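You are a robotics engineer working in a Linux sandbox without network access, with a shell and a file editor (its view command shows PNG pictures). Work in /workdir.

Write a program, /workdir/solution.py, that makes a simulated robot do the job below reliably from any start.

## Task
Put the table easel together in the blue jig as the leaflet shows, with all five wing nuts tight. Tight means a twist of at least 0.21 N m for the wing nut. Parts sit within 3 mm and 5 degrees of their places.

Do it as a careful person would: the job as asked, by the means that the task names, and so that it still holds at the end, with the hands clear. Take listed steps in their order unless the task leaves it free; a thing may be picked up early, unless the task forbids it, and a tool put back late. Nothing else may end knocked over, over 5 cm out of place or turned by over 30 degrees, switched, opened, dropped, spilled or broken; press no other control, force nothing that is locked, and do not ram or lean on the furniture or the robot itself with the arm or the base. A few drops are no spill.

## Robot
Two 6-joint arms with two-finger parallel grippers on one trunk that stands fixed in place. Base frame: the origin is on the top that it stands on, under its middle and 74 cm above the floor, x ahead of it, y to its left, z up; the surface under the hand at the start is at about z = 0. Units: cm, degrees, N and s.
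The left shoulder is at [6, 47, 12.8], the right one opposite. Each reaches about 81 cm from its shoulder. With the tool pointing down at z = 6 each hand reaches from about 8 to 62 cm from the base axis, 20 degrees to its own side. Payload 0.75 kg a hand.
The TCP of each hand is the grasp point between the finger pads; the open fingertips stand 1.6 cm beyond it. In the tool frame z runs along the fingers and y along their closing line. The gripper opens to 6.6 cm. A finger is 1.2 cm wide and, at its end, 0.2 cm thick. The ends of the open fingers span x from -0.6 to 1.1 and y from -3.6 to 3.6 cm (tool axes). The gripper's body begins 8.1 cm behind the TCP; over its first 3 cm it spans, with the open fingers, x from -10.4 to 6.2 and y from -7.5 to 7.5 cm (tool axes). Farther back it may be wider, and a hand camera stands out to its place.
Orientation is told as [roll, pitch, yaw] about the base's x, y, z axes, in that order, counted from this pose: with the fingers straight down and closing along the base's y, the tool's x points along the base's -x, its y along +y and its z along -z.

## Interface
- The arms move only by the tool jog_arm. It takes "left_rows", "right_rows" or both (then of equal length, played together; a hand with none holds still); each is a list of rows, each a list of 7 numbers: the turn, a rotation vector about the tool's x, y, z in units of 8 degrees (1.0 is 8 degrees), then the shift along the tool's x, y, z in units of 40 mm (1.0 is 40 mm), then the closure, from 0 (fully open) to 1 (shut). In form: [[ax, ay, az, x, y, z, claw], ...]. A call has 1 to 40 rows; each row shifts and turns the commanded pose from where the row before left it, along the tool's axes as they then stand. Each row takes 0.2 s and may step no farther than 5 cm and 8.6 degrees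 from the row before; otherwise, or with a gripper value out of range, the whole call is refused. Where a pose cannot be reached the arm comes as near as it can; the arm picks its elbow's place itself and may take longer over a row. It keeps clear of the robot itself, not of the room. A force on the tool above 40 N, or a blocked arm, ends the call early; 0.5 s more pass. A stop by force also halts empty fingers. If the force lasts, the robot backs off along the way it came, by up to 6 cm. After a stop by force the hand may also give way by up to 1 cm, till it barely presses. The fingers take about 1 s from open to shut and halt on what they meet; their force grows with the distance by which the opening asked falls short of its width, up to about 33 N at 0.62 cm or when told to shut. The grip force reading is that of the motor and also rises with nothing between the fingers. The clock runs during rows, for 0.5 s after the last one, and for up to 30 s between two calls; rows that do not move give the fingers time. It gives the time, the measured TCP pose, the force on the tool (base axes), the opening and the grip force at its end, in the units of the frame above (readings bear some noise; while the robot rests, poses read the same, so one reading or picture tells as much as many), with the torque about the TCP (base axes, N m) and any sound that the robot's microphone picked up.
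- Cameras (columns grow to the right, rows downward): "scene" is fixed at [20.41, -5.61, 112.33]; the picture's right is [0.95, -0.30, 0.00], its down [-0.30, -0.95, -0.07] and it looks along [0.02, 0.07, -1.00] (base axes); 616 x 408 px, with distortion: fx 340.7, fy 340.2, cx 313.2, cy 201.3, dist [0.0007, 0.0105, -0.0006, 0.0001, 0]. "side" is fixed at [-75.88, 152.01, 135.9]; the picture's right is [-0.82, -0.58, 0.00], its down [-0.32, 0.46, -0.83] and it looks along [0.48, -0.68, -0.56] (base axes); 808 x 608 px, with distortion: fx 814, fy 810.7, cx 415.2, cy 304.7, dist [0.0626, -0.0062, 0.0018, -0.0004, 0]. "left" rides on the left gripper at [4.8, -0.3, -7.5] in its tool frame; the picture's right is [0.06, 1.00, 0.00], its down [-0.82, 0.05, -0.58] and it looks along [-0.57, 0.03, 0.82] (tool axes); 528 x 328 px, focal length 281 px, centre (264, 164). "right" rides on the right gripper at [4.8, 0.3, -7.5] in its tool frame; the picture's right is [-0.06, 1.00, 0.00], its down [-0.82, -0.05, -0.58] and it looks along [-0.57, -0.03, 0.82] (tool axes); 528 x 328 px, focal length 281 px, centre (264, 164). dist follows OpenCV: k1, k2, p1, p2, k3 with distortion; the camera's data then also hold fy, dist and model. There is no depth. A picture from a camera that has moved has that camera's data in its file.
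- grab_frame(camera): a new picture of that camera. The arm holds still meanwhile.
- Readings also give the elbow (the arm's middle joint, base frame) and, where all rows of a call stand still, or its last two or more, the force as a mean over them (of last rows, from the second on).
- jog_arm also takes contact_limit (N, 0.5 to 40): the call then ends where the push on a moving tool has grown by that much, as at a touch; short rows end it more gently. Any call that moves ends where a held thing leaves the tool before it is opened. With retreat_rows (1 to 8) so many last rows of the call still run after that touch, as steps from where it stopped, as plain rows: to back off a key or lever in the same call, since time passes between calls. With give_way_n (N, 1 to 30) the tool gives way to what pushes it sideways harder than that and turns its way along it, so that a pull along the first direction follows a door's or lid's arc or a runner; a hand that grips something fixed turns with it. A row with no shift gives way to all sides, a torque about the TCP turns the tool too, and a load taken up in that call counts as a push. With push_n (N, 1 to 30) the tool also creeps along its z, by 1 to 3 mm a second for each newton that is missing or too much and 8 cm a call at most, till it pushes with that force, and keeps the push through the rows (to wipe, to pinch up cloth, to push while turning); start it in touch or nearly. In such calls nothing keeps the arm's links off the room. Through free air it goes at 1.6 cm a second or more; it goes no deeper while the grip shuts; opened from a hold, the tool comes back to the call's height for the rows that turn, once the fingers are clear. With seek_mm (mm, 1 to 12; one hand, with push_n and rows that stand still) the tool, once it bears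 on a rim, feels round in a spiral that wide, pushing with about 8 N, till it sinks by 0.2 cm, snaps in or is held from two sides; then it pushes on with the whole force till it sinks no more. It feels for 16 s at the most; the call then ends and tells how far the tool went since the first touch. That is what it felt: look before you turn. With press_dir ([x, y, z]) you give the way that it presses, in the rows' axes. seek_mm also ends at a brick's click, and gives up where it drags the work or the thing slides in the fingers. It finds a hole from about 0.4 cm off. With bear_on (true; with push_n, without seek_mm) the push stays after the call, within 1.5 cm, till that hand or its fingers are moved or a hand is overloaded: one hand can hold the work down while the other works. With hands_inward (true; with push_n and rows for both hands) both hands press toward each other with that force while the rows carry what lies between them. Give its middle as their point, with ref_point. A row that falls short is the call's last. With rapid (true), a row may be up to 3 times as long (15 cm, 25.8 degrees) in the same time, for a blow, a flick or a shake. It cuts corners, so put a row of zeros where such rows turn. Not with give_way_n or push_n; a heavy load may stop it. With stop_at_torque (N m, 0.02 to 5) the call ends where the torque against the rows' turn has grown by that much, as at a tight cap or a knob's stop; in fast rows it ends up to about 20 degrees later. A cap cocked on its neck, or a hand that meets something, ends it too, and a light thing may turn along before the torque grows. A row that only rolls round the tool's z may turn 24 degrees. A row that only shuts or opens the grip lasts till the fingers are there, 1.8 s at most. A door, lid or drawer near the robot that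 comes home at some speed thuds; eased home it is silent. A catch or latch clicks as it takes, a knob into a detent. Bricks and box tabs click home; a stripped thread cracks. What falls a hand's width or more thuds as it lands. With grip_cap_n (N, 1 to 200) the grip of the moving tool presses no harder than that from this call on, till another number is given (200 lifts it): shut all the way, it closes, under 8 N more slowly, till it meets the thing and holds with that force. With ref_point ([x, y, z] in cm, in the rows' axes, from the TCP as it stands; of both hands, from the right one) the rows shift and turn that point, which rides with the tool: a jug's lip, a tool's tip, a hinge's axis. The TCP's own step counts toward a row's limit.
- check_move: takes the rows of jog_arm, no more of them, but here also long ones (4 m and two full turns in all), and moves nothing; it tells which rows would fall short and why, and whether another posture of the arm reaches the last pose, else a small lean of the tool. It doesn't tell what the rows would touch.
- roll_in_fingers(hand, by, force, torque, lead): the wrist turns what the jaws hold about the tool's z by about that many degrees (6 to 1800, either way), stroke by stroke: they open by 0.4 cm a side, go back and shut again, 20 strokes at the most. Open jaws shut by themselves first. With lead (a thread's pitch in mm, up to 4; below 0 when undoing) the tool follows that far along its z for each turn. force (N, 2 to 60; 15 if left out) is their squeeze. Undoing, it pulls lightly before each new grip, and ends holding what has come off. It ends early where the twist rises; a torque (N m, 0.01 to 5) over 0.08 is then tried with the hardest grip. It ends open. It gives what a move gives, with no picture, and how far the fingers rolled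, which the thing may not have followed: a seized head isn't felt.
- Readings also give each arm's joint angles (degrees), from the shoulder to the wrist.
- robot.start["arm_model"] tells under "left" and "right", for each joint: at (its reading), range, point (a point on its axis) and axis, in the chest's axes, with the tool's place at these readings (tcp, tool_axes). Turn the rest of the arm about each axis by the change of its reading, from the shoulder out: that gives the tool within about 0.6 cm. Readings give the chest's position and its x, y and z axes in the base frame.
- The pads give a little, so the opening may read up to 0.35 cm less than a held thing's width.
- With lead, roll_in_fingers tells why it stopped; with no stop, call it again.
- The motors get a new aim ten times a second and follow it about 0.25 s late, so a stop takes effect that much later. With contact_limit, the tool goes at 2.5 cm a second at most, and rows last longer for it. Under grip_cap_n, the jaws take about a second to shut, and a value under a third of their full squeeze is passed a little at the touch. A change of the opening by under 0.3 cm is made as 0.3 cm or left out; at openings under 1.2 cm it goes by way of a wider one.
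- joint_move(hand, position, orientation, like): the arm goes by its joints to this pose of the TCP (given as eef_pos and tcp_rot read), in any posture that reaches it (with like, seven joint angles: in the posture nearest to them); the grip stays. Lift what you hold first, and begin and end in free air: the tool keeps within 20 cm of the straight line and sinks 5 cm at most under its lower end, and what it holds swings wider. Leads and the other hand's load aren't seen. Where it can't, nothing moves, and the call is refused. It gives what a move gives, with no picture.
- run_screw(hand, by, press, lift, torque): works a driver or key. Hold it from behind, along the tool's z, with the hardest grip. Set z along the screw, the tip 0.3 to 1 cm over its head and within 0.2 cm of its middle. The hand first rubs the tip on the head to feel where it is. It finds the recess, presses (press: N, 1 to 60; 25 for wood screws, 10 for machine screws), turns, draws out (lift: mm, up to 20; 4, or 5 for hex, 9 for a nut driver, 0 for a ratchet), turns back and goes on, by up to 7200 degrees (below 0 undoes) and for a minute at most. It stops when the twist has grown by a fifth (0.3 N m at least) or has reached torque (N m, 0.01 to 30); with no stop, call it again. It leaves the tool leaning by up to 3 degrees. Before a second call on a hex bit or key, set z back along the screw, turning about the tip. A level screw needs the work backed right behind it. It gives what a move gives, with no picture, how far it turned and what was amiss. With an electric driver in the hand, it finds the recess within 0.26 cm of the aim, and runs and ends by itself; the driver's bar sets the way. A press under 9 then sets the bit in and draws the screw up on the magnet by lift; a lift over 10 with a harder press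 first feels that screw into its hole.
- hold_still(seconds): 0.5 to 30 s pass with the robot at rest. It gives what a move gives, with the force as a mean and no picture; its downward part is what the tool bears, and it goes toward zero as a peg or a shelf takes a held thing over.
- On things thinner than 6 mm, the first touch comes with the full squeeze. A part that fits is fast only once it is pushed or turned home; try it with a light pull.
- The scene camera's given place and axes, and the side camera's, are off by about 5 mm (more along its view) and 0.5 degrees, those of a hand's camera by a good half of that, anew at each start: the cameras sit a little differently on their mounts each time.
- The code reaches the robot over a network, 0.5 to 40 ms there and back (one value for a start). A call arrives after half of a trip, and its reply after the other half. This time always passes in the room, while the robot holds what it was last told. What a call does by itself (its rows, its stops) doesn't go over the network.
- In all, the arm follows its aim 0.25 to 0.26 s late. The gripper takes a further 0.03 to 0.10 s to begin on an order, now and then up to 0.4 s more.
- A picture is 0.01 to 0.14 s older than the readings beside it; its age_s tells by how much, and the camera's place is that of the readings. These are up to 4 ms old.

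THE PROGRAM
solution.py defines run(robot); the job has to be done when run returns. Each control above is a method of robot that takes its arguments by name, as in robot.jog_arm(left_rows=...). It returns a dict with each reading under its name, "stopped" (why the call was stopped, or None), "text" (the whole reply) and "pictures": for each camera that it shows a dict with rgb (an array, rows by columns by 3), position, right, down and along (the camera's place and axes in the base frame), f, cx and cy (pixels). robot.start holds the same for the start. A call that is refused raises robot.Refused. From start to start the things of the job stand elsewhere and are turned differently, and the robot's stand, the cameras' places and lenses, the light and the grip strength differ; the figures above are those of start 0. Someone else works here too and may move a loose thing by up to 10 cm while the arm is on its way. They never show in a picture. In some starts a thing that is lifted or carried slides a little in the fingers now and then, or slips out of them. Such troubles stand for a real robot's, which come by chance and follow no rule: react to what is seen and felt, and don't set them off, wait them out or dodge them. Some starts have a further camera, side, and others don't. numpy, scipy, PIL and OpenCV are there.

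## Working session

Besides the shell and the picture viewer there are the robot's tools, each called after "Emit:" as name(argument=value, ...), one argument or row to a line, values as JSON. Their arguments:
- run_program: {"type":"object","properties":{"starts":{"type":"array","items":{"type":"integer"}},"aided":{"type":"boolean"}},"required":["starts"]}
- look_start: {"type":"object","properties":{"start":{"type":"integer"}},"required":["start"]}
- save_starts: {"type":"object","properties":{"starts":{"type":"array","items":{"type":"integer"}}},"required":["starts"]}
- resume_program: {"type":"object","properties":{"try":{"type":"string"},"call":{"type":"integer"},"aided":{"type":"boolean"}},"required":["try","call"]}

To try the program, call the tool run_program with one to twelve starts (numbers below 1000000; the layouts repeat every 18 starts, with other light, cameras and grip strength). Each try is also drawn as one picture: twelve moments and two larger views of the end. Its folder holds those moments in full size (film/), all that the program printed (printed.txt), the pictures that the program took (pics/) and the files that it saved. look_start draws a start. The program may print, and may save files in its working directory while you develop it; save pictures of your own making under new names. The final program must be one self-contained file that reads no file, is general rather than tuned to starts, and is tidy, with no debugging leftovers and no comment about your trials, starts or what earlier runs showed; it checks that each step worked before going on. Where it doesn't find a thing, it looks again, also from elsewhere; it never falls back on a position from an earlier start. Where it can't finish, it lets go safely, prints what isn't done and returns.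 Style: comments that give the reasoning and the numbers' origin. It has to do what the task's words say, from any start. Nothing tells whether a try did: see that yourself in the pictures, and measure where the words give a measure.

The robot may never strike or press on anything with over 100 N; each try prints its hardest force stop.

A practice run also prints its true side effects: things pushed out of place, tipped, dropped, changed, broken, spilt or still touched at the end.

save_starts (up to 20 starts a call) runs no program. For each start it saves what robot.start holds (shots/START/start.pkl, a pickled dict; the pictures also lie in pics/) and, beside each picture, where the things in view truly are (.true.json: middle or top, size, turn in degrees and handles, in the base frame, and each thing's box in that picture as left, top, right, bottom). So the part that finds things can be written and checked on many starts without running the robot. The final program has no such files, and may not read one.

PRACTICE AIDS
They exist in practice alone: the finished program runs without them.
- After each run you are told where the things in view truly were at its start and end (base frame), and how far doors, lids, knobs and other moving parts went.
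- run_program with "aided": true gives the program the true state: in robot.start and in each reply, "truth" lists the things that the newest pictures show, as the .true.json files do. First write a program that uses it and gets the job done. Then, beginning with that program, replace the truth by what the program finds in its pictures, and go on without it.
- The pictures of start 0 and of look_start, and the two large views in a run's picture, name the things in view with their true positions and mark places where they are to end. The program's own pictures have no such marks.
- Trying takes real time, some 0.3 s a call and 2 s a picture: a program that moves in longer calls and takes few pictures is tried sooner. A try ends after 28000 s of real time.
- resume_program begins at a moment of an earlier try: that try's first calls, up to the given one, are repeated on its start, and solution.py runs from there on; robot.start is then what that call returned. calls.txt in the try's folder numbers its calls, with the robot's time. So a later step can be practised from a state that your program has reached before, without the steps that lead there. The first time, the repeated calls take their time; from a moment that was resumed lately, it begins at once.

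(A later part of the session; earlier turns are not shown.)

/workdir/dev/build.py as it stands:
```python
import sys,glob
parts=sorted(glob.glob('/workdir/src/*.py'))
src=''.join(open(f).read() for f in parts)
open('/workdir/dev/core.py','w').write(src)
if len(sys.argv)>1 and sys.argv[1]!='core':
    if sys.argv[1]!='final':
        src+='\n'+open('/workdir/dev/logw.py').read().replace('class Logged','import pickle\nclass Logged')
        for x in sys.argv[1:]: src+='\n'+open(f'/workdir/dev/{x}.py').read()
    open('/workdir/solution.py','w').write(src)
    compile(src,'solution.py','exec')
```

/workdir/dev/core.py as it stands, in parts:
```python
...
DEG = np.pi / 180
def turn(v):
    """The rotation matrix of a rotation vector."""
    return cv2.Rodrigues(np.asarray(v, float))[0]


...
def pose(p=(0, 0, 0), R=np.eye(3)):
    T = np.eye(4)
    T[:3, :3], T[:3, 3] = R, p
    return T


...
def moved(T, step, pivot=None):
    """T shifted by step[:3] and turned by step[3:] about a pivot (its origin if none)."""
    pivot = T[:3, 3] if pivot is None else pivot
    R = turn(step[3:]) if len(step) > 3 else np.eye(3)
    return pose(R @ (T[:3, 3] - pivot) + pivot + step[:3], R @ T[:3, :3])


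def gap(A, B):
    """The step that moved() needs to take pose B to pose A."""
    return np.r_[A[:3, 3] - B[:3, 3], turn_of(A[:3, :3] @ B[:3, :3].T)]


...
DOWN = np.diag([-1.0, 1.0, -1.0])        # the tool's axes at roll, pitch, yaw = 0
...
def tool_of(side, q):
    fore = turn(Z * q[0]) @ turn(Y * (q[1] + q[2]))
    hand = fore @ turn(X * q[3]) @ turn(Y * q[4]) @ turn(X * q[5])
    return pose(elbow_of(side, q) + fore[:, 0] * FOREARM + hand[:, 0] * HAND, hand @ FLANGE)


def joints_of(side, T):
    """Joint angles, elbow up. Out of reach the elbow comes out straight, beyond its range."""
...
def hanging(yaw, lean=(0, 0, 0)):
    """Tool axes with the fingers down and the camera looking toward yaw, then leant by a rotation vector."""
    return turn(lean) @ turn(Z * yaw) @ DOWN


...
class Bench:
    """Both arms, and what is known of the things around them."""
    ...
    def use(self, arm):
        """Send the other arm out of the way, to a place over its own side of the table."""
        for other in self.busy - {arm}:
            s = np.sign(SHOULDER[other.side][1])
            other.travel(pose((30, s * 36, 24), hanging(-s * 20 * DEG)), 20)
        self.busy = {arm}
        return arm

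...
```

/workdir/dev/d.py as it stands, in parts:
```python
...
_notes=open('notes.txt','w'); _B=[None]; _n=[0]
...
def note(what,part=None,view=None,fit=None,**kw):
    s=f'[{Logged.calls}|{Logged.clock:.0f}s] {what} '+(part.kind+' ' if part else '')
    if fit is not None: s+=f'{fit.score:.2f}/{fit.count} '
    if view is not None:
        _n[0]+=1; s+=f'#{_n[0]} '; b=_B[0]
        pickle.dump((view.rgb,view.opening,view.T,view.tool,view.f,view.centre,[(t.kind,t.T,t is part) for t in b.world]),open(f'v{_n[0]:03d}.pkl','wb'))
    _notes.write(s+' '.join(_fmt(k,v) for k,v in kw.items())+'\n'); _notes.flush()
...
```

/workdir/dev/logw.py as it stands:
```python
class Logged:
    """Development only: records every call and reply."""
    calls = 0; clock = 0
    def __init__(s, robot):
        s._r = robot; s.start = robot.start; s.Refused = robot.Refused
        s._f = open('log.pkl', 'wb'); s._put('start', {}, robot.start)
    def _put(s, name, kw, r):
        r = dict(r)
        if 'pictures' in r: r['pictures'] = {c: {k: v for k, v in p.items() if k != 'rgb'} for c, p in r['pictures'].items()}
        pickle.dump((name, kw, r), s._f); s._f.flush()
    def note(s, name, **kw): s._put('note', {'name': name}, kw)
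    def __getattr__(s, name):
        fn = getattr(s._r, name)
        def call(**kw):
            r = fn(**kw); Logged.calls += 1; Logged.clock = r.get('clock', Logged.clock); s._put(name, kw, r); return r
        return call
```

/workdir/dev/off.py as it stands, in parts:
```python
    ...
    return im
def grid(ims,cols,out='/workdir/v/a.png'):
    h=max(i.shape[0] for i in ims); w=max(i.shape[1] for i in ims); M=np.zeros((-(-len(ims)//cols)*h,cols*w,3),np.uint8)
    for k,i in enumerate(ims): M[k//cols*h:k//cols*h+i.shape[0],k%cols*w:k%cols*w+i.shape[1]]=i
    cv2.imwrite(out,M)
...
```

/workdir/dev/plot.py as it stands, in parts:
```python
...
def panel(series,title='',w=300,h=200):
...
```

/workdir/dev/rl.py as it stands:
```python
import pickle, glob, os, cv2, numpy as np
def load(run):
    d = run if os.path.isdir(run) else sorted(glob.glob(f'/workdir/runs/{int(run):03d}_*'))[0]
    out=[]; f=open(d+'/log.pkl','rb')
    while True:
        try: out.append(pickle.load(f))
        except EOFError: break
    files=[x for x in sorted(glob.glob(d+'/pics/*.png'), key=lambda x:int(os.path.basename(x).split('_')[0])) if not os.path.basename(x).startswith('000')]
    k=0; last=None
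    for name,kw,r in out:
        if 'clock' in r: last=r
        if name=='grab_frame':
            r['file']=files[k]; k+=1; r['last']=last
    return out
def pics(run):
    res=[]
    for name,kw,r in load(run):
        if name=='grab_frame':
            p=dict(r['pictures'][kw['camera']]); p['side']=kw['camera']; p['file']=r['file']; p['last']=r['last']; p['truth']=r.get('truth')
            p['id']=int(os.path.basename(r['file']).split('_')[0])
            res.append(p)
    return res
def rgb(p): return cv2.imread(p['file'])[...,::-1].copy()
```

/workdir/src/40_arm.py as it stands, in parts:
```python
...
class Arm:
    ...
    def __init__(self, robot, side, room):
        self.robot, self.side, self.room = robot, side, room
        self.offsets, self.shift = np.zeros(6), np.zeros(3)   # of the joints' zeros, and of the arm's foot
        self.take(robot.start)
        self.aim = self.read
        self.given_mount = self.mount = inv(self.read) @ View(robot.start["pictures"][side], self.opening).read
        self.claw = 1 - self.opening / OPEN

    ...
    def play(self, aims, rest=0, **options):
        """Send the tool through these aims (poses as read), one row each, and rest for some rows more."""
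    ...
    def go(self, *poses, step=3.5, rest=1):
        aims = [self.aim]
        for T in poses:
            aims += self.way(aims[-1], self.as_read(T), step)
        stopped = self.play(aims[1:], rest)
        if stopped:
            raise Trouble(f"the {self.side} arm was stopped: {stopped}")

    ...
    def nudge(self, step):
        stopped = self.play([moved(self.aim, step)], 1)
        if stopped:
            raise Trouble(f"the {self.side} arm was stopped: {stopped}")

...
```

Emit:
run_program(
  starts=[1,2,4,9,11],
  aided=true,
)

```text
start 1: the program crashed; ended at 0 s after 1 calls; force stops 0; side effects: none; picture: runs/011_start1/film.png
truly, at the start (base frame, cm): picture ledge middle [29.9, -24.0, 3.8], turned 20.0 degrees; head rail middle [33.0, -31.3, 3.0], turned 0.0 degrees; easel leg middle [25.1, 37.2, 1.7], turned -68.0 degrees; easel leg middle [29.9, 31.2, 1.7], turned -83.0 degrees; easel mast middle [30.7, 25.7, 1.7], turned -83.0 degrees; hinged prop middle [41.2, 21.4, 1.5], turned -83.0 degrees; thick washer middle [42.0, -40.1, 2.1], turned -90.0 degrees; wing nut middle [16.4, -35.5, 0.5], turned 141.0 degrees; wing nut middle [46.2, -32.6, 1.6], turned -51.0 degrees; wing nut middle [25.7, -43.0, 1.6], turned -43.0 degrees; wing nut middle [45.0, -46.4, 0.9], turned 94.0 degrees; wing nut middle [44.2, -25.7, 1.6], turned -22.0 degrees; easel jig middle [30.5, -1.6, 2.4], turned -90.0 degrees; prop leg middle [29.2, 19.8, 1.6], turned to 0.0 degrees (shut 0.0, open 30.0); rail board middle [33.0, -34.1, 1.0], turned -90.0 degrees; easel leaflet middle [60.0, 1.3, 13.3], turned -86.0 degrees
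truly, at the end (base frame, cm): picture ledge middle [29.9, -24.0, 3.8], turned 20.0 degrees; head rail middle [33.0, -31.3, 3.0], turned 0.0 degrees; easel leg middle [25.1, 37.2, 1.7], turned -68.0 degrees; easel leg middle [29.9, 31.2, 1.7], turned -83.0 degrees; easel mast middle [30.7, 25.7, 1.7], turned -83.0 degrees; hinged prop middle [41.2, 21.4, 1.5], turned -83.0 degrees; thick washer middle [42.0, -40.1, 2.1], turned -90.0 degrees; wing nut middle [16.4, -35.5, 0.5], turned 141.0 degrees; wing nut middle [46.2, -32.6, 1.6], turned -51.0 degrees; wing nut middle [25.7, -43.0, 1.6], turned -43.0 degrees; wing nut middle [45.0, -46.4, 0.9], turned 94.0 degrees; wing nut middle [44.2, -25.7, 1.6], turned -22.0 degrees; easel jig middle [30.5, -1.6, 2.4], turned -90.0 degrees; prop leg middle [29.2, 19.8, 1.6], turned to 0.0 degrees (shut 0.0, open 30.0); rail board middle [33.0, -34.1, 1.0], turned -90.0 degrees; easel leaflet middle [60.0, 1.3, 13.3], turned -86.0 degrees
truly, parts that move: prop leg turns from 0 (shut) to 30 (open) degrees: 0 at the start, 0 to 0 on the way, 0 at the end
Traceback (most recent call last):
  File "solution.py", line 979, in run
    b.calibrate(b.right); seed(b,robot)
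    ~~~~~~~~~~~^^^^^^^^^
  File "solution.py", line 791, in calibrate
    self.use(arm).grip(OPEN)
    ~~~~~~~~^^^^^
  File "solution.py", line 783, in use
    other.travel(pose((30, s * 36, 24), hanging(-s * 20 * DEG)), 20)
    ~~~~~~~~~~~~^^^^^^^^^^^^^^^^^^^^^^^^^^^^^^^^^^^^^^^^^^^^^^^^^^^^
  File "solution.py", line 618, in travel
    self.go(*corners, T, step=step)
    ~~~~~~~^^^^^^^^^^^^^^^^^^^^^^^^
  File "solution.py", line 610, in go
    stopped = self.play(aims[1:], rest)
  File "solution.py", line 587, in play
    reply = self.robot.jog_arm(**{self.side + "_rows": rows[first:first + 40]}, **options)
  File "solution.py", line 916, in call
    r = fn(**kw); Logged.calls += 1; Logged.clock = r.get('clock', Logged.clock); s._put(name, kw, r); return r
Refused: -0.0015151515151516914 is not a number from 0 to 1

start 2: the program ran to its end; ended at 116 s after 95 calls; force stops 0; side effects: none; picture: runs/011_start2/film.png
truly, at the start (base frame, cm): picture ledge middle [38.0, -31.1, 3.8], turned 0.0 degrees; head rail middle [37.6, -49.5, 3.0], turned 2.0 degrees; easel leg middle [32.1, 37.2, 1.7], turned -98.0 degrees; easel leg middle [35.5, 28.3, 1.7], turned -98.0 degrees; easel mast middle [34.9, 22.7, 1.7], turned -98.0 degrees; hinged prop middle [43.9, 15.9, 1.5], turned -98.0 degrees; thick washer middle [47.0, -45.1, 2.1], turned -90.0 degrees; wing nut middle [20.2, -34.1, 0.5], turned -169.0 degrees; wing nut middle [50.4, -52.1, 0.9], turned -148.0 degrees; wing nut middle [48.1, -41.4, 1.6], turned -179.0 degrees; wing nut middle [29.0, -43.0, 1.6], turned -114.0 degrees; wing nut middle [48.7, -24.3, 0.5], turned 32.0 degrees; easel jig middle [35.5, -6.6, 2.4], turned -90.0 degrees; prop leg middle [31.9, 17.4, 1.6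], turned to 0.0 degrees (shut 0.0, open 30.0); rail board middle [38.0, -39.1, 1.0], turned -90.0 degrees; leg board middle [35.2, 25.5, 0.6], turned -98.0 degrees
truly, at the end (base frame, cm): picture ledge middle [26.5, -6.6, 4.3], turned 90.0 degrees; head rail middle [44.5, -6.6, 5.7], turned -90.0 degrees; easel leg middle [32.1, 37.2, 1.7], turned -98.0 degrees; easel leg middle [35.5, 28.3, 1.7], turned -98.0 degrees; easel mast middle [34.9, 22.7, 1.7], turned -98.0 degrees; hinged prop middle [43.9, 15.9, 1.5], turned -98.0 degrees; thick washer middle [47.0, -45.1, 2.1], turned -90.0 degrees; wing nut middle [20.2, -34.1, 0.5], turned -169.0 degrees; wing nut middle [50.4, -52.1, 0.9], turned -148.0 degrees; wing nut middle [48.1, -41.4, 1.6], turned -179.0 degrees; wing nut middle [29.0, -43.0, 1.6], turned -114.0 degrees; wing nut middle [48.7, -24.3, 0.5], turned 32.0 degrees; rail board middle [38.0, -39.1, 1.0], turned -90.0 degrees; leg board middle [35.2, 25.5, 0.6], turned -98.0 degrees; prop leg middle [31.9, 17.4, 1.6], turned to 0.0 degrees (shut 0.0, open 30.0); easel jig middle [35.5, -6.6, 2.4], turned -90.0 degrees
truly, parts that move: prop leg turns from 0 (shut) to 30 (open) degrees: 0 at the start, 0 to 0 on the way, 0 at the end

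start 4: the program ran to its end; ended at 113 s after 87 calls; force stops 0; side effects: none; picture: runs/011_start4/film.png
truly, at the start (base frame, cm): picture ledge middle [35.3, -20.1, 2.7], turned 1.0 degrees; head rail middle [51.9, -28.6, 3.0], turned -16.0 degrees; easel leg middle [34.5, 36.8, 1.7], turned 91.0 degrees; easel leg middle [35.9, 31.0, 1.7], turned -83.0 degrees; easel mast middle [36.7, 25.4, 1.7], turned -83.0 degrees; hinged prop middle [42.6, 21.7, 1.5], turned 98.0 degrees; thick washer middle [47.0, -40.1, 2.1], turned -90.0 degrees; wing nut middle [23.2, -27.1, 0.9], turned 55.0 degrees; wing nut middle [37.4, -37.5, 1.6], turned 10.0 degrees; wing nut middle [38.1, -44.1, 1.6], turned 52.0 degrees; wing nut middle [43.3, -45.3, 1.4], turned 67.0 degrees; wing nut middle [46.8, -44.2, 1.6], turned 106.0 degrees; easel jig middle [35.5, -1.6, 2.4], turned -90.0 degrees; rail board middle [38.0, -34.1, 1.0], turned -90.0 degrees; leg board middle [36.3, 28.2, 0.6], turned -83.0 degrees; easel leaflet middle [64.6, -0.9, 13.3], turned -91.0 degrees
truly, at the end (base frame, cm): picture ledge middle [26.4, -1.6, 4.3], turned 89.0 degrees; head rail middle [44.4, -1.8, 5.7], turned 89.0 degrees; easel leg middle [34.5, 36.8, 1.7], turned 91.0 degrees; easel leg middle [35.9, 31.0, 1.7], turned -83.0 degrees; easel mast middle [36.7, 25.4, 1.7], turned -83.0 degrees; hinged prop middle [42.6, 21.7, 1.5], turned 98.0 degrees; thick washer middle [47.0, -40.1, 2.1], turned -90.0 degrees; wing nut middle [23.2, -27.1, 0.9], turned 55.0 degrees; wing nut middle [37.4, -37.5, 1.6], turned 10.0 degrees; wing nut middle [38.1, -44.1, 1.6], turned 52.0 degrees; wing nut middle [43.3, -45.3, 1.4], turned 67.0 degrees; wing nut middle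 [46.8, -44.2, 1.6], turned 106.0 degrees; rail board middle [38.0, -34.1, 1.0], turned -90.0 degrees; leg board middle [36.3, 28.2, 0.6], turned -83.0 degrees; prop leg middle [54.6, 23.5, 1.6], turned to 0.0 degrees (shut 0.0, open 30.0); blue team shirt middle [65.4, 37.0, 3.1], its own corners (two of the hem, then the upper outer ends) [[68.6, 38.2, 0.9], [66.0, 38.8, 0.1], [59.6, 45.7, 0.1], [68.1, 27.1, 0.2]], the middle of its top edge [61.0, 35.4, 0.2], 21% lying open
truly, parts that move: prop leg turns from 0 (shut) to 30 (open) degrees: 0 at the start, 0 to 0 on the way, 0 at the end

start 9: the program crashed; ended at 0 s after 1 calls; force stops 0; side effects: none; picture: runs/011_start9/film.png
truly, at the start (base frame, cm): picture ledge middle [20.0, -27.7, 3.8], turned 157.0 degrees; head rail middle [28.0, -36.3, 3.0], turned 0.0 degrees; easel leg middle [26.1, 36.7, 1.7], turned -92.0 degrees; easel leg middle [25.9, 31.1, 1.7], turned -92.0 degrees; easel mast middle [25.8, 25.5, 1.7], turned -92.0 degrees; hinged prop middle [38.6, 19.2, 1.5], turned 98.0 degrees; thick washer middle [37.0, -45.1, 2.1], turned -90.0 degrees; wing nut middle [16.2, -35.8, 1.6], turned 94.0 degrees; wing nut middle [33.5, -41.7, 1.6], turned 63.0 degrees; wing nut middle [31.6, -48.1, 1.6], turned -110.0 degrees; wing nut middle [24.0, -42.2, 1.6], turned -119.0 degrees; wing nut middle [39.0, -40.7, 1.6], turned 126.0 degrees; easel jig middle [25.5, -6.6, 2.4], turned -90.0 degrees; easel leaflet middle [55.1, -7.4, 13.3], turned -93.0 degrees; rail board middle [28.0, -39.1, 1.0], turned -90.0 degrees; leg board middle [25.8, 28.3, 0.6], turned -92.0 degrees
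truly, at the end (base frame, cm): picture ledge middle [20.0, -27.7, 3.8], turned 157.0 degrees; head rail middle [28.0, -36.3, 3.0], turned 0.0 degrees; easel leg middle [26.1, 36.7, 1.7], turned -92.0 degrees; easel leg middle [25.9, 31.1, 1.7], turned -92.0 degrees; easel mast middle [25.8, 25.5, 1.7], turned -92.0 degrees; hinged prop middle [38.6, 19.2, 1.5], turned 98.0 degrees; thick washer middle [37.0, -45.1, 2.1], turned -90.0 degrees; wing nut middle [16.2, -35.8, 1.6], turned 94.0 degrees; wing nut middle [33.5, -41.7, 1.6], turned 63.0 degrees; wing nut middle [31.6, -48.1, 1.6], turned -110.0 degrees; wing nut middle [24.0, -42.2, 1.6], turned -119.0 degrees; wing nut middle [39.0, -40.7, 1.6], turned 126.0 degrees; easel jig middle [25.5, -6.6, 2.4], turned -90.0 degrees; easel leaflet middle [55.1, -7.4, 13.3], turned -93.0 degrees; rail board middle [28.0, -39.1, 1.0], turned -90.0 degrees; leg board middle [25.8, 28.3, 0.6], turned -92.0 degrees
Traceback (most recent call last):
  File "solution.py", line 979, in run
    b.calibrate(b.right); seed(b,robot)
    ~~~~~~~~~~~^^^^^^^^^
  File "solution.py", line 791, in calibrate
    self.use(arm).grip(OPEN)
    ~~~~~~~~^^^^^
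  File "solution.py", line 783, in use
    other.travel(pose((30, s * 36, 24), hanging(-s * 20 * DEG)), 20)
    ~~~~~~~~~~~~^^^^^^^^^^^^^^^^^^^^^^^^^^^^^^^^^^^^^^^^^^^^^^^^^^^^
  File "solution.py", line 618, in travel
    self.go(*corners, T, step=step)
    ~~~~~~~^^^^^^^^^^^^^^^^^^^^^^^^
  File "solution.py", line 610, in go
    stopped = self.play(aims[1:], rest)
  File "solution.py", line 587, in play
    reply = self.robot.jog_arm(**{self.side + "_rows": rows[first:first + 40]}, **options)
  File "solution.py", line 916, in call
    r = fn(**kw); Logged.calls += 1; Logged.clock = r.get('clock', Logged.clock); s._put(name, kw, r); return r
Refused: -0.0015151515151516914 is not a number from 0 to 1

start 11: the program ran to its end; ended at 108 s after 86 calls; force stops 0; side effects: none; picture: runs/011_start11/film.png
truly, at the start (base frame, cm): picture ledge middle [33.1, -23.4, 3.8], turned 1.0 degrees; head rail middle [36.3, -27.0, 3.0], turned 1.0 degrees; easel leg middle [31.9, 37.0, 1.7], turned -90.0 degrees; easel leg middle [31.9, 31.4, 1.7], turned -90.0 degrees; easel mast middle [32.1, 25.8, 1.7], turned -90.0 degrees; hinged prop middle [42.0, 20.2, 1.5], turned -90.0 degrees; thick washer middle [42.3, -37.2, 2.1], turned -89.0 degrees; wing nut middle [17.5, -35.7, 0.9], turned 86.0 degrees; wing nut middle [26.5, -37.6, 1.6], turned 159.0 degrees; wing nut middle [33.2, -37.1, 1.6], turned 129.0 degrees; wing nut middle [36.3, -41.9, 1.6], turned 68.0 degrees; wing nut middle [40.2, -31.5, 1.6], turned 85.0 degrees; easel jig middle [30.5, -1.6, 2.4], turned -90.0 degrees; prop leg middle [29.8, 20.2, 1.6], turned to 0.0 degrees (shut 0.0, open 30.0); easel leaflet middle [60.5, -6.1, 13.3], turned -91.0 degrees; rail board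 middle [33.2, -31.4, 1.0], turned -89.0 degrees
truly, at the end (base frame, cm): picture ledge middle [21.6, -1.4, 4.7], turned 90.0 degrees; head rail middle [39.5, -1.6, 5.7], turned 90.0 degrees; easel leg middle [31.9, 37.0, 1.7], turned -90.0 degrees; easel leg middle [31.9, 31.4, 1.7], turned -90.0 degrees; easel mast middle [32.1, 25.8, 1.7], turned -90.0 degrees; hinged prop middle [42.0, 20.2, 1.5], turned -90.0 degrees; thick washer middle [42.3, -37.2, 2.1], turned -89.0 degrees; wing nut middle [17.5, -35.7, 0.9], turned 86.0 degrees; wing nut middle [26.5, -37.6, 1.6], turned 159.0 degrees; wing nut middle [33.2, -37.1, 1.6], turned 129.0 degrees; wing nut middle [36.3, -41.9, 1.6], turned 68.0 degrees; wing nut middle [40.2, -31.5, 1.6], turned 85.0 degrees; rail board middle [33.2, -31.4, 1.0], turned -89.0 degrees; leg board middle [32.0, 28.6, 0.6], turned -90.0 degrees; prop leg middle [29.8, 20.2, 1.6], turned to 0.0 degrees (shut 0.0, open 30.0); blue team shirt middle [60.4, 37.0, 3.1], its own corners (two of the hem, then the upper outer ends) [[63.6, 38.2, 0.9], [61.0, 38.8, 0.1], [54.6, 45.7, 0.1], [63.1, 27.1, 0.2]], the middle of its top edge [56.0, 35.4, 0.2], 21% lying open
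truly, parts that move: prop leg turns from 0 (shut) to 30 (open) degrees: 0 at the start, 0 to 0 on the way, 0 at the end
```

```bash
cd /workdir && for s in 2 4 11; do echo == $s; cut -c1-200 runs/011_start$s/notes.txt; done
```

```text
== 2
[14|23s] plan ledge cost=0.10 at=0.33,0.00,2.87 z=0.00,0.00,-1.00 open=3.80 look=-0.00,1.00,-0.00
[16|30s] pick ledge 0.80/111 #1 
[27|40s] gripped short=0.03 opening=1.92 miss=-0.01,0.02,-0.02,0.24,-0.15,0.00
[30|46s] held ledge 0.88/66 #2 G=-0.20,-0.00,0.31,-0.45,2.46,0.10
[30|46s] jig 0.92/24 #3 off=-0.37,-0.35,-2.15,-1.99,0.32,0.13
[37|53s] lowered short=0.04 miss=-0.00,-0.12,-0.04,-0.25,0.18,-0.01 force=-0.40,-1.50,-0.40
[38|53s] held ledge 0.89/61 #4 G=-0.23,-0.00,0.36,-0.50,2.40,0.14
[38|53s] jig 0.95/42 #5 off=-0.02,0.02,-1.46,-0.06,0.06,-0.09
[48|62s] lowered short=0.19 miss=-0.11,0.05,-0.19,0.03,0.02,0.16 force=-0.70,-5.00,21.70
[51|66s] placed ledge 0.89/70 #6 off=0.00,-0.19,0.20,0.86,0.32,0.32
[51|66s] plan head rail cost=0.10 at=0.33,0.00,1.97 z=0.00,0.00,-1.00 open=4.00 look=-0.00,-1.00,0.00
[53|70s] pick head rail 0.79/126 #7 
[64|80s] gripped short=-0.07 opening=2.08 miss=0.05,-0.05,0.10,0.10,0.24,0.10
[67|86s] held head rail 0.54/79 #8 G=-0.12,0.01,-0.06,0.31,0.73,-0.17
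[67|86s] jig 0.67/54 #9 off=-0.43,0.07,-2.30,1.06,-0.25,0.08
[79|97s] lowered short=-0.03 miss=-0.07,0.05,0.03,-0.04,0.06,0.04 force=-9.00,-10.00,-2.10
[80|97s] held head rail 0.62/72 #10 G=-0.18,0.00,-0.02,0.57,-0.88,-0.21
[80|97s] jig 0.77/53 #11 off=-0.14,0.20,-1.20,-1.49,-0.08,0.24
[91|108s] lowered short=0.39 miss=0.05,-0.14,-0.39,-0.31,0.19,-0.11 force=6.50,8.00,11.80
[94|111s] placed head rail 0.36/58 #12 off=0.00,0.00,0.08,0.20,0.51,-0.23
[94|111s] CHECKPOINT rails 
== 4
[14|22s] plan ledge cost=0.10 at=0.33,0.00,2.87 z=0.00,0.00,-1.00 open=3.80 look=-0.00,1.00,-0.00
[16|30s] pick ledge 0.52/116 #1 
[27|40s] gripped short=0.03 opening=1.92 miss=-0.02,-0.09,0.11,-0.23,0.37,0.28
[30|46s] held ledge 0.86/59 #2 G=0.18,0.01,0.04,0.56,3.15,-0.37
[30|46s] jig 1.00/26 #3 off=-0.25,-0.14,-2.15,-3.13,0.63,0.79
[38|53s] lowered short=-0.32 miss=0.03,-0.02,0.32,-0.11,0.02,0.02 force=3.60,6.60,1.30
[39|53s] held ledge 0.79/56 #4 G=0.19,0.00,0.04,0.54,3.23,-0.31
[39|53s] jig 1.00/44 #5 off=-0.00,0.04,-1.09,-0.17,-0.10,-0.01
[55|69s] lowered short=0.20 miss=-0.08,0.05,-0.20,-0.13,0.11,0.08 force=2.60,1.50,13.80
[58|72s] placed ledge 0.82/78 #6 off=-0.00,-0.14,0.18,1.11,0.01,0.27
[58|72s] plan head rail cost=0.25 at=-0.61,0.00,1.89 z=0.17,-0.00,-0.98 open=4.00 look=0.01,-0.99,-0.17
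[60|76s] pick head rail 0.71/130 #7 
[69|85s] gripped short=-0.09 opening=2.08 miss=0.08,0.02,0.13,-0.02,-0.44,0.09
[72|95s] held head rail 0.57/74 #8 G=-0.20,-0.00,-0.16,-0.55,0.77,-0.21
[72|95s] jig 0.98/60 #9 off=-0.43,-0.44,-1.62,1.01,-0.52,0.52
[75|98s] lowered short=-0.93 miss=-0.00,-0.04,0.93,0.21,-0.21,-0.28 force=17.50,19.10,-0.20
[76|98s] held head rail 0.63/59 #10 G=-0.21,0.00,-0.13,-0.69,1.55,-0.23
[76|98s] jig 0.89/64 #11 off=0.06,-0.10,-0.39,-0.39,-0.25,-0.21
[83|105s] lowered short=1.35 miss=-0.02,-0.02,-1.35,-0.27,0.21,0.18 force=4.80,4.20,12.60
[86|108s] placed head rail 0.79/56 #12 off=-0.00,0.04,0.13,0.11,0.51,-0.19
[86|108s] CHECKPOINT rails 
== 11
[14|22s] plan ledge cost=0.10 at=0.33,0.00,2.87 z=0.00,0.00,-1.00 open=3.80 look=-0.00,1.00,-0.00
[16|30s] pick ledge 0.85/112 #1 
[25|39s] gripped short=0.02 opening=1.92 miss=-0.05,0.01,-0.00,-0.10,0.13,0.07
[28|44s] held ledge 0.62/68 #2 G=-0.02,-0.01,0.35,-0.11,1.89,0.04
[28|44s] jig 0.96/23 #3 off=-0.24,-0.24,-2.33,-1.85,0.18,0.44
[35|51s] lowered short=0.01 miss=0.05,0.01,-0.01,0.01,0.07,-0.13 force=1.00,2.10,1.50
[36|51s] held ledge 0.79/66 #4 G=-0.09,-0.00,0.45,-0.16,2.43,0.04
[36|51s] jig 0.88/40 #5 off=-0.07,0.03,-1.39,-0.53,-0.07,0.02
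[44|59s] lowered short=1.13 miss=-0.13,-0.20,-1.13,-0.57,0.25,-0.26 force=-0.70,-2.10,11.10
[47|62s] placed ledge 0.29/100 #6 off=-0.10,-0.12,0.06,-0.12,0.38,0.28
[47|62s] plan head rail cost=0.16 at=0.03,0.00,2.00 z=0.17,0.00,-0.98 open=4.00 look=-0.00,0.98,0.17
[49|67s] pick head rail 0.80/122 #7 
[62|79s] gripped short=-0.08 opening=2.08 miss=-0.01,0.01,0.09,0.12,0.40,0.03
[65|85s] held head rail 0.68/85 #8 G=-0.02,0.01,0.01,-0.17,0.80,-0.14
[65|85s] jig 0.96/55 #9 off=-0.29,-0.32,-2.61,-0.82,0.12,-0.12
[73|92s] lowered short=-0.13 miss=0.06,0.02,0.13,0.12,0.07,0.07 force=5.60,8.10,2.10
[74|92s] held head rail 0.70/77 #10 G=-0.13,0.02,0.10,-0.48,1.04,-0.07
[74|92s] jig 1.00/51 #11 off=-0.01,-0.04,-1.15,-0.13,-0.24,0.17
[82|100s] lowered short=0.38 miss=-0.00,0.05,-0.38,-0.17,0.09,0.04 force=-3.10,-4.90,7.40
[85|104s] placed head rail 0.76/59 #12 off=0.01,0.14,0.04,0.91,0.21,0.05
[85|104s] CHECKPOINT rails 
```

```bash
cd /workdir && cat > dev/sv.py <<'E'
"""servo trace: sv.py run first last [side]"""
from off import *
def trace(run):
    L=rl.load(run); st=L[0][2]; out=[]
    def P(r,s):
        ro,pi,ya=np.array(r[s+'_tcp_rot'])*DEG; return pose(r[s+'_eef_pos'],turn(Z*ya)@turn(Y*pi)@turn(X*ro)@DOWN)
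    aim={s:P(st,s) for s in('left','right')}; n=0
    for name,kw,r in L[1:]:
        if name=='note': continue
        n+=1
        for s in aim:
            if s+'_rows' in kw:
                for row in kw[s+'_rows']: aim[s]=aim[s]@pose(np.array(row[3:6])*4,turn(np.array(row[:3])*8*DEG))
                if r['stopped']: aim[s]=P(r,s)
                out.append(dict(n=n,s=s,aim=aim[s],read=P(r,s),F=np.array(r[s+'_force']),M=np.array(r[s+'_ft_torque']),rows=kw[s+'_rows'],r=r,kw=kw))
    return out
if __name__=='__main__':
    run='/workdir/runs/'+sys.argv[1]; a,b=map(int,sys.argv[2:4]); prev=None
    f=lambda v,p=2:' '.join(f'{x:5.{p}f}' for x in v)
    for e in trace(run):
        if prev is not None and a<=e['n']<=b:
            qa,qr=joints_of(e['s'],e['aim'])/DEG,joints_of(e['s'],e['read'])/DEG
            print(e['n'],len(e['rows']),'daim',f(e['aim'][:3,3]-prev['aim'][:3,3]),'dread',f(e['read'][:3,3]-prev['read'][:3,3]),'| q lag',f(qa-qr),'| F',f(e['F'],0),e['r']['stopped'] or '')
        prev=e
E
python dev/sv.py 011_start4 70 85; echo; python dev/sv.py 011_start11 27 45
```

```text
70 5 daim -0.00  0.00  3.00 dread -0.53 -0.29  1.36 | q lag -0.01 -1.48 -0.37  0.41 -0.28 -0.56 | F     0     0    -7 
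71 40 daim -6.34 26.54  1.55 dread -5.66 26.70  2.59 | q lag  0.00 -1.36  1.96  0.96 -1.39 -0.24 | F     7     7     3 
73 2 daim -0.36 -0.32  0.00 dread -0.46 -0.33 -0.89 | q lag -0.04 -1.40  0.34  0.91  0.06  0.05 | F    14    14     1 
74 2 daim -0.04 -0.08  0.00 dread -0.03 -0.05 -0.20 | q lag -0.06 -2.14  1.39  0.93 -0.76  0.12 | F    17    19     0 
75 2 daim -0.02 -0.05  0.00 dread -0.03 -0.03 -0.09 | q lag -0.06 -2.31  1.54  0.88 -0.86  0.32 | F    18    19    -0 
77 2 daim -0.01 -0.06 -0.00 dread -0.01 -0.01  0.02 | q lag -0.01 -1.85  0.65  0.61  0.06  0.62 | F    18    19     1 
78 2 daim  0.00 -0.05  0.00 dread -0.02  0.00  0.00 | q lag -0.06 -1.54  0.02  0.59  0.73  0.87 | F    11    13    -3 
79 2 daim  0.02 -0.05  0.00 dread -0.09 -0.19  0.08 | q lag -0.07 -1.27 -0.30  0.69  0.49  0.40 | F    -5    -5    -6 
80 2 daim  0.08  0.08  0.00 dread -0.02  0.01  0.17 | q lag -0.11 -0.92 -0.61  0.74  0.37  0.11 | F    -8    -9    -5 
81 2 daim  0.09  0.08  0.00 dread  0.10  0.10  0.58 | q lag -0.11 -0.70  0.08  0.75 -0.40 -0.21 | F   -14   -15    -3 
82 2 daim  0.02  0.01 -0.48 dread  0.05  0.02  0.00 | q lag -0.12 -0.43  0.48  0.81 -0.84 -0.21 | F    -3    -3     4 
83 2 daim -0.01 -0.01 -0.48 dread  0.00  0.01 -0.03 | q lag -0.11 -0.11  0.72  0.80 -1.15 -0.39 | F     5     4    13 
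84 1 daim  0.00  0.00  0.00 dread -0.01  0.01  0.08 | q lag -0.10 -0.17  0.98  0.72 -1.42 -0.38 | F    -5    -6    -2 
85 6 daim -0.00 -0.00  3.50 dread  0.02  0.04  2.47 | q lag -0.08 -0.50 -0.36  0.59  0.16 -0.02 | F   -13   -14    -4 

27 18 daim -11.28 22.00 -0.37 dread -10.88 22.38  0.73 | q lag  0.03 -0.25  0.91  0.44 -0.67 -0.36 | F     0     1     4 
29 2 daim -0.13 -0.12  0.00 dread -0.18 -0.31 -0.34 | q lag  0.01 -0.04 -0.11  0.55  0.21 -0.33 | F    -2    -7    -1 
30 2 daim -0.01  0.10  0.00 dread -0.01  0.02 -0.16 | q lag  0.03 -0.21 -0.16  0.57  0.13 -0.36 | F    -4   -13    -2 
31 2 daim -0.00  0.08 -0.00 dread  0.00  0.01  0.00 | q lag  0.06 -0.13 -0.29  0.58  0.10 -0.39 | F    -4   -10    -2 
32 2 daim -0.00  0.07  0.00 dread  0.07  0.14 -0.01 | q lag  0.11 -0.36  0.08  0.58 -0.12 -0.39 | F    -4   -12    -2 
33 2 daim -0.05 -0.02  0.00 dread -0.05  0.02  0.00 | q lag  0.09 -0.50  0.30  0.60 -0.30 -0.27 | F    -2    -6    -0 
34 2 daim -0.01 -0.03 -0.20 dread -0.02  0.05 -0.01 | q lag  0.06 -0.51  0.71  0.58 -0.66 -0.22 | F     0     3     2 
35 2 daim -0.00 -0.06 -0.20 dread -0.05 -0.11 -0.38 | q lag -0.01 -0.49  0.31  0.66 -0.27 -0.25 | F     1     2     2 
37 2 daim -0.01  0.01  0.00 dread  0.00 -0.01 -0.01 | q lag  0.07 -0.21 -0.17  0.50  0.30 -0.14 | F    -0    -2    -1 
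38 2 daim -0.01  0.02  0.00 dread -0.18 -0.12  0.02 | q lag -0.06  0.09 -0.65  0.49  0.37 -0.21 | F    -3   -10    -1 
39 2 daim  0.12  0.10  0.00 dread  0.01  0.08  0.01 | q lag -0.13  0.14 -0.72  0.38  0.30 -0.21 | F    -5   -12    -1 
40 2 daim  0.11  0.05 -0.00 dread  0.04  0.09  0.02 | q lag -0.18  0.07 -0.57  0.29  0.16 -0.21 | F    -4   -11    -2 
41 2 daim  0.08 -0.02  0.00 dread  0.11 -0.01  0.00 | q lag -0.15  0.03 -0.49  0.28  0.10 -0.34 | F    -5   -12    -1 
42 2 daim  0.00 -0.01 -0.53 dread  0.03  0.11 -0.21 | q lag -0.13  0.11  0.02  0.19 -0.33 -0.38 | F    -2    -3     2 
43 2 daim -0.02 -0.07 -0.46 dread  0.10  0.09 -0.14 | q lag -0.11  0.33  0.29  0.31 -0.27 -0.08 | F     1     1     5 
44 2 daim -0.08 -0.13 -0.41 dread  0.00 -0.01 -0.03 | q lag -0.09  0.58  0.63  0.35 -0.49  0.09 | F    -1    -2    11 
45 1 daim  0.00  0.00  0.00 dread -0.01  0.01  0.00 | q lag -0.10  0.57  0.65  0.35 -0.50  0.07 | F    -1    -2    -1 
```

```bash
cd /workdir && cat dev/plot.py | head -30; cat > dev/id.py <<'E'
from sv import *
def jac(s,q):
    T=tool_of(s,q); return np.array([gap(tool_of(s,q+1e-5*e),T)/1e-5 for e in np.eye(6)]).T
D=[]
for run in sorted(glob.glob('/workdir/runs/011_*'))+sys.argv[1:]:
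    E=[e for e in trace(run) if e['s']=='right']
    for p,e in zip(E,E[1:]):
        s=e['s']; qa,qr=joints_of(s,e['aim']),joints_of(s,e['read']); J=jac(s,qr)
        tau=J.T@np.r_[e['F']/100,e['M']]
        D.append(np.r_[(qa-qr)/DEG,tau,(qr-joints_of(s,p['read']))/DEG,len(e['rows']),hash(run)%3,qr/DEG])
D=np.array(D); print(len(D))
W=330; im=np.full((2*W,6*W//2*1+0,3),255,np.uint8) if 0 else np.full((2*W,3*W,3),255,np.uint8)
for j in range(6):
    x,y=D[:,j],D[:,6+j]; sx=np.percentile(abs(x),98)*1.2; sy=np.percentile(abs(y),98)*1.2; o=np.array([j%3*W+W/2,j//3*W+W/2])
    cv2.line(im,(int(o[0]-W/2),int(o[1])),(int(o[0]+W/2),int(o[1])),(200,200,200)); cv2.line(im,(int(o[0]),int(o[1]-W/2)),(int(o[0]),int(o[1]+W/2)),(200,200,200))
    for d in D:
        c=(0,0,255) if d[12+j]>.06 else (255,0,0) if d[12+j]<-.06 else (0,160,0)
        cv2.circle(im,tuple((o+np.clip([d[j]/sx,-d[6+j]/sy],-1,1)*W/2*.98).astype(int).tolist()),2 if d[18]<3 else 4,c,-1 if d[18]<3 else 1)
    cv2.putText(im,f'q{j} lag+-{sx:.2f} tau+-{sy:.2f}',(int(o[0]-W/2+4),int(o[1]-W/2+14)),0,.45,(0,0,0))
cv2.imwrite('/workdir/v/a.png',im)
E
python dev/id.py
```

```text
import numpy as np, cv2
COL=[(200,0,0),(0,0,220),(0,150,0),(0,0,0),(200,0,200),(0,160,200)]
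def panel(series,title='',w=300,h=200):
    im=np.full((h,w,3),255,np.uint8)
    X=np.concatenate([s[0] for s in series]); Y=np.concatenate([s[1] for s in series])
    x0,x1,y0,y1=X.min(),X.max()+1e-9,Y.min(),Y.max()+1e-9
    for k,(x,y) in enumerate(series):
        P=np.c_[10+(np.array(x)-x0)/(x1-x0)*(w-20),h-10-(np.array(y)-y0)/(y1-y0)*(h-30)].astype(np.int32)
        cv2.polylines(im,[P],False,COL[k%6],1,cv2.LINE_AA)
        for p in P: cv2.circle(im,tuple(p),1,COL[k%6],-1)
    cv2.putText(im,f'{title} y[{y0:.2f},{y1:.2f}]',(3,12),0,.4,(0,0,0)); cv2.rectangle(im,(0,0),(w-1,h-1),(180,180,180))
    return im
220
```

View /workdir/v/a.png

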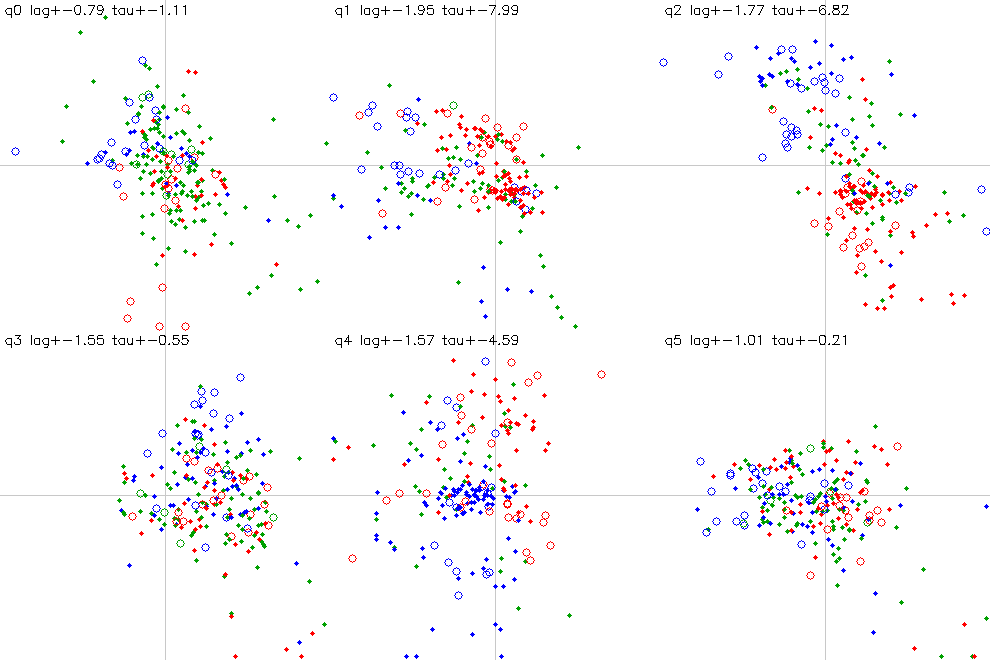

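```bash
cd /workdir && cat > dev/id2.py <<'E'
from sv import *
from plot import panel
ims=[]
for run,a,b in (('011_start2',69,91),('011_start4',31,56),('011_start11',52,62)):
    E=[e for e in trace('/workdir/runs/'+run) if a<=e['n']<=b]
    qa=np.array([joints_of('right',e['aim']) for e in E])/DEG; qr=np.array([joints_of('right',e['read']) for e in E])/DEG; x=np.arange(len(E))
    for j in range(6): ims.append(panel([(x,qa[:,j]-qr[0,j]),(x,qr[:,j]-qr[0,j])],f'q{j}',260,200))
grid(ims,6)
E
python dev/id2.py
```

```text
(no output)
```

View /workdir/v/a.png

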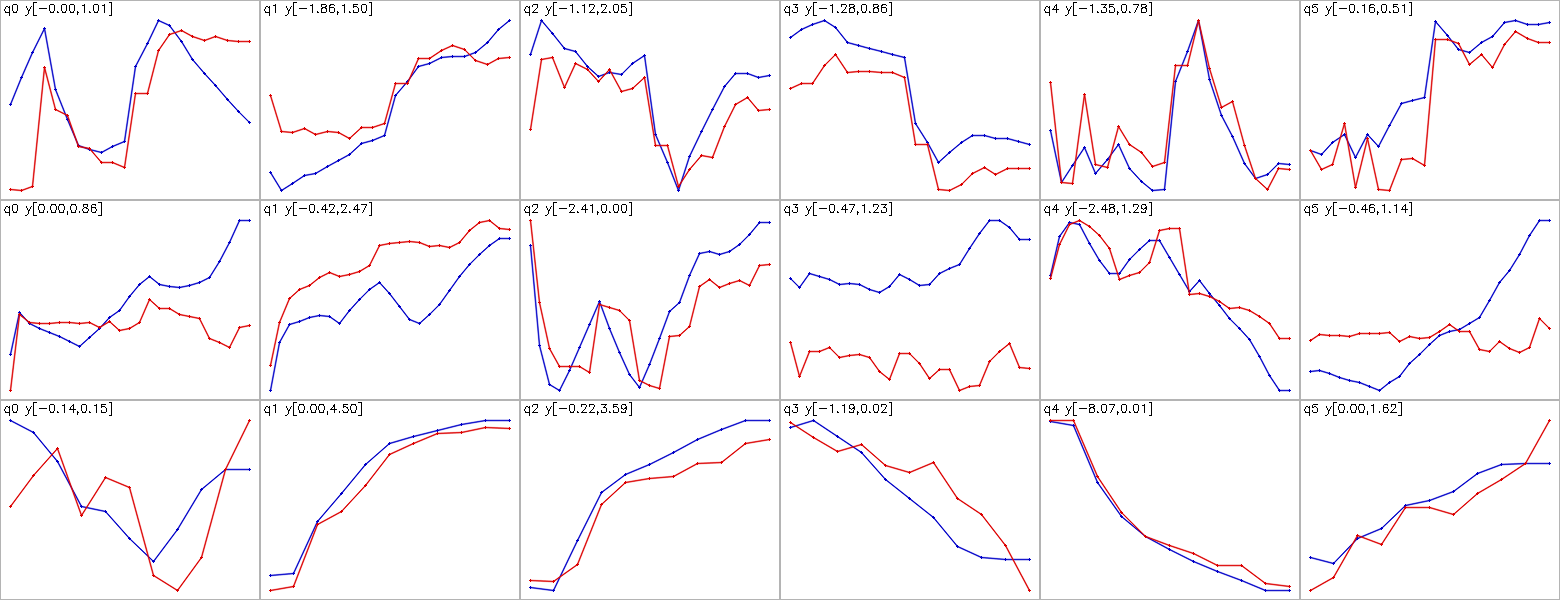

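```bash
cd /workdir && sed -i 's/self.claw = 1 - self.opening \/ OPEN$/self.claw = max(0, 1 - self.opening \/ OPEN)/' src/40_arm.py && cat >> dev/d.py <<'E'
def run(robot):
    import traceback
    robot=Logged(robot); b=_B[0]=Bench(robot); t0=time.time()
    try: main(b,robot)
    except Exception: _notes.write(traceback.format_exc(limit=-3))
    note('end',real=time.time()-t0)
E
cat > dev/e2.py <<'E'
def main(b,robot):
    a=b.use(b.right)
    for n,size in ((1,.2),(4,.05),(12,.2/12),(30,.2/30),(1,.05),(1,.02),(1,.5),(5,.1)):
        a.go(pose((36,-6,19),hanging(20*DEG))); a.nudge(np.r_[0,0,-1.5,0,0,0]); a.nudge(np.r_[0,0,-.5,0,0,0]); D=[]
        for k in range(14):
            r0=a.read; q0=joints_of('right',a.aim)-joints_of('right',a.read)
            a.play([moved(a.aim,-Z*size*(i+1)) for i in range(n)],1)
            D.append(np.r_[a.read[:3,3]-r0[:3,3],(joints_of('right',a.aim)-joints_of('right',a.read)-q0)/DEG])
        D=np.array(D); note(f'{n}x{size:.3f}',mean=D[:,:3].mean(0),sd=D.std(0),cum=np.cumsum(D[:,:2],0).std(0))
E
python dev/build.py d e2
```

```text
(no output)
```

Emit:
run_program(
  starts=[11],
  aided=true,
)

```text
start 11: the program ran to its end; ended at 266 s after 137 calls; force stops 0; side effects: none; picture: runs/012_start11/film.png
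truly, at the start (base frame, cm): picture ledge middle [33.1, -23.4, 3.8], turned 1.0 degrees; head rail middle [36.3, -27.0, 3.0], turned 1.0 degrees; easel leg middle [31.9, 37.0, 1.7], turned -90.0 degrees; easel leg middle [31.9, 31.4, 1.7], turned -90.0 degrees; easel mast middle [32.1, 25.8, 1.7], turned -90.0 degrees; hinged prop middle [42.0, 20.2, 1.5], turned -90.0 degrees; thick washer middle [42.3, -37.2, 2.1], turned -89.0 degrees; wing nut middle [17.5, -35.7, 0.9], turned 86.0 degrees; wing nut middle [26.5, -37.6, 1.6], turned 159.0 degrees; wing nut middle [33.2, -37.1, 1.6], turned 129.0 degrees; wing nut middle [36.3, -41.9, 1.6], turned 68.0 degrees; wing nut middle [40.2, -31.5, 1.6], turned 85.0 degrees; easel jig middle [30.5, -1.6, 2.4], turned -90.0 degrees; prop leg middle [29.8, 20.2, 1.6], turned to 0.0 degrees (shut 0.0, open 30.0); easel leaflet middle [60.5, -6.1, 13.3], turned -91.0 degrees; rail board middle [33.2, -31.4, 1.0], turned -89.0 degrees
truly, at the end (base frame, cm): picture ledge middle [33.1, -23.4, 3.8], turned 1.0 degrees; head rail middle [36.3, -27.0, 3.0], turned 1.0 degrees; easel leg middle [31.9, 37.0, 1.7], turned -90.0 degrees; easel leg middle [31.9, 31.4, 1.7], turned -90.0 degrees; easel mast middle [32.1, 25.8, 1.7], turned -90.0 degrees; hinged prop middle [42.0, 20.2, 1.5], turned -90.0 degrees; thick washer middle [42.3, -37.2, 2.1], turned -89.0 degrees; wing nut middle [17.5, -35.7, 0.9], turned 86.0 degrees; wing nut middle [26.5, -37.6, 1.6], turned 159.0 degrees; wing nut middle [33.2, -37.1, 1.6], turned 129.0 degrees; wing nut middle [36.3, -41.9, 1.6], turned 68.0 degrees; wing nut middle [40.2, -31.5, 1.6], turned 85.0 degrees; easel jig middle [30.5, -1.6, 2.4], turned -90.0 degrees; easel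 leaflet middle [60.5, -6.1, 13.3], turned -91.0 degrees; leg board middle [32.0, 28.6, 0.6], turned -90.0 degrees; rail board middle [33.2, -31.4, 1.0], turned -89.0 degrees
truly, parts that move: prop leg turns from 0 (shut) to 30 (open) degrees: 0 at the start, 0 to 0 on the way, 0 at the end
```

```bash
cd /workdir && cat runs/012_start11/notes.txt
```

```text
[18|21s] 1x0.200 mean=-0.01,-0.02,-0.23 sd=0.03,0.04,0.12,0.03,0.07,0.22,0.04,0.10,0.04 cum=0.05,0.08
[35|45s] 4x0.050 mean=0.00,0.01,-0.17 sd=0.02,0.03,0.07,0.02,0.06,0.19,0.03,0.19,0.03 cum=0.02,0.03
[52|92s] 12x0.017 mean=0.01,0.01,-0.21 sd=0.04,0.05,0.16,0.02,0.06,0.34,0.05,0.23,0.02 cum=0.03,0.04
[69|190s] 30x0.007 mean=-0.01,-0.01,-0.31 sd=0.04,0.06,0.17,0.02,0.06,0.31,0.04,0.18,0.02 cum=0.02,0.03
[86|206s] 1x0.050 mean=-0.01,-0.00,-0.06 sd=0.02,0.02,0.08,0.01,0.04,0.18,0.03,0.13,0.01 cum=0.03,0.03
[103|222s] 1x0.020 mean=-0.01,-0.01,-0.06 sd=0.02,0.02,0.08,0.03,0.03,0.17,0.05,0.12,0.03 cum=0.02,0.03
[120|238s] 1x0.500 mean=0.01,0.00,-0.46 sd=0.03,0.05,0.12,0.02,0.08,0.23,0.02,0.13,0.02 cum=0.03,0.05
[137|266s] 5x0.100 mean=0.01,0.01,-0.40 sd=0.04,0.07,0.16,0.03,0.09,0.37,0.05,0.19,0.06 cum=0.03,0.04
[137|266s] end real=185.83
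```

```bash
cd /workdir && cat > dev/id3.py <<'E'
from sv import *
D=[]
for run in sorted(glob.glob('/workdir/runs/011_*'))+glob.glob('/workdir/runs/00[78]_*'):
  for s in ('left','right'):
    E=[e for e in trace(run) if e['s']==s]
    Q=[(joints_of(s,e['aim'])/DEG,joints_of(s,e['read'])/DEG) for e in E]
    for k in range(2,len(E)):
        if len(E[k]['rows'])<3 and len(E[k-1]['rows'])<3 and E[k]['F'][2]<6 and E[k]['read'][2,3]>5.5:
            D.append([Q[k][0]-Q[k-1][0],Q[k][1]-Q[k-1][1],Q[k-1][0]-Q[k-2][0],Q[k-1][1]-Q[k-2][1],Q[k-1][0]-Q[k-1][1]])
D=np.array(D); print(len(D))
W=330; im=np.full((2*W,3*W,3),255,np.uint8)
for j in range(6):
    x,y=D[:,0,j],D[:,1,j]; sx=sy=(.4,.8,1,.5,1,.5)[j]; o=np.array([j%3*W+W/2,j//3*W+W/2])
    cv2.line(im,(int(o[0]-W/2),int(o[1])),(int(o[0]+W/2),int(o[1])),(200,200,200)); cv2.line(im,(int(o[0]),int(o[1]-W/2)),(int(o[0]),int(o[1]+W/2)),(200,200,200)); cv2.line(im,(int(o[0]-W/2),int(o[1]+W/2)),(int(o[0]+W/2),int(o[1]-W/2)),(200,200,200))
    for d in D:
        c=(0,0,255) if d[2,j]>.01 else (255,0,0) if d[2,j]<-.01 else (0,160,0)
        cv2.circle(im,tuple((o+np.clip([d[0,j]/sx,-d[1,j]/sy],-1,1)*W/2*.98).astype(int).tolist()),2,c,-1)
    cv2.putText(im,f'q{j} dread vs daim +-{sx:.2f}',(int(o[0]-W/2+4),int(o[1]-W/2+14)),0,.45,(0,0,0))
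    m=abs(x)<sx; A=np.c_[D[m][:,[0,2,3,4],j],np.ones(m.sum())]; c=np.linalg.lstsq(A,y[m],rcond=None)[0]; print(j,c,(y[m]-A@c).std().round(3),(y-x)[m].std().round(3))
cv2.imwrite('/workdir/v/a.png',im)
E
python dev/id3.py
```

```text
139
0 [ 0.56  0.11 -0.06  0.22 -0.  ] 0.075 0.083
1 [ 0.44 -0.02  0.01  0.09  0.05] 0.114 0.163
2 [ 0.53  0.24 -0.1   0.2  -0.03] 0.229 0.278
3 [ 0.58  0.28 -0.17  0.07 -0.03] 0.097 0.102
4 [ 0.67  0.2  -0.12  0.3   0.07] 0.226 0.263
5 [ 1.13 -0.26  0.26  0.19  0.01] 0.122 0.13
```

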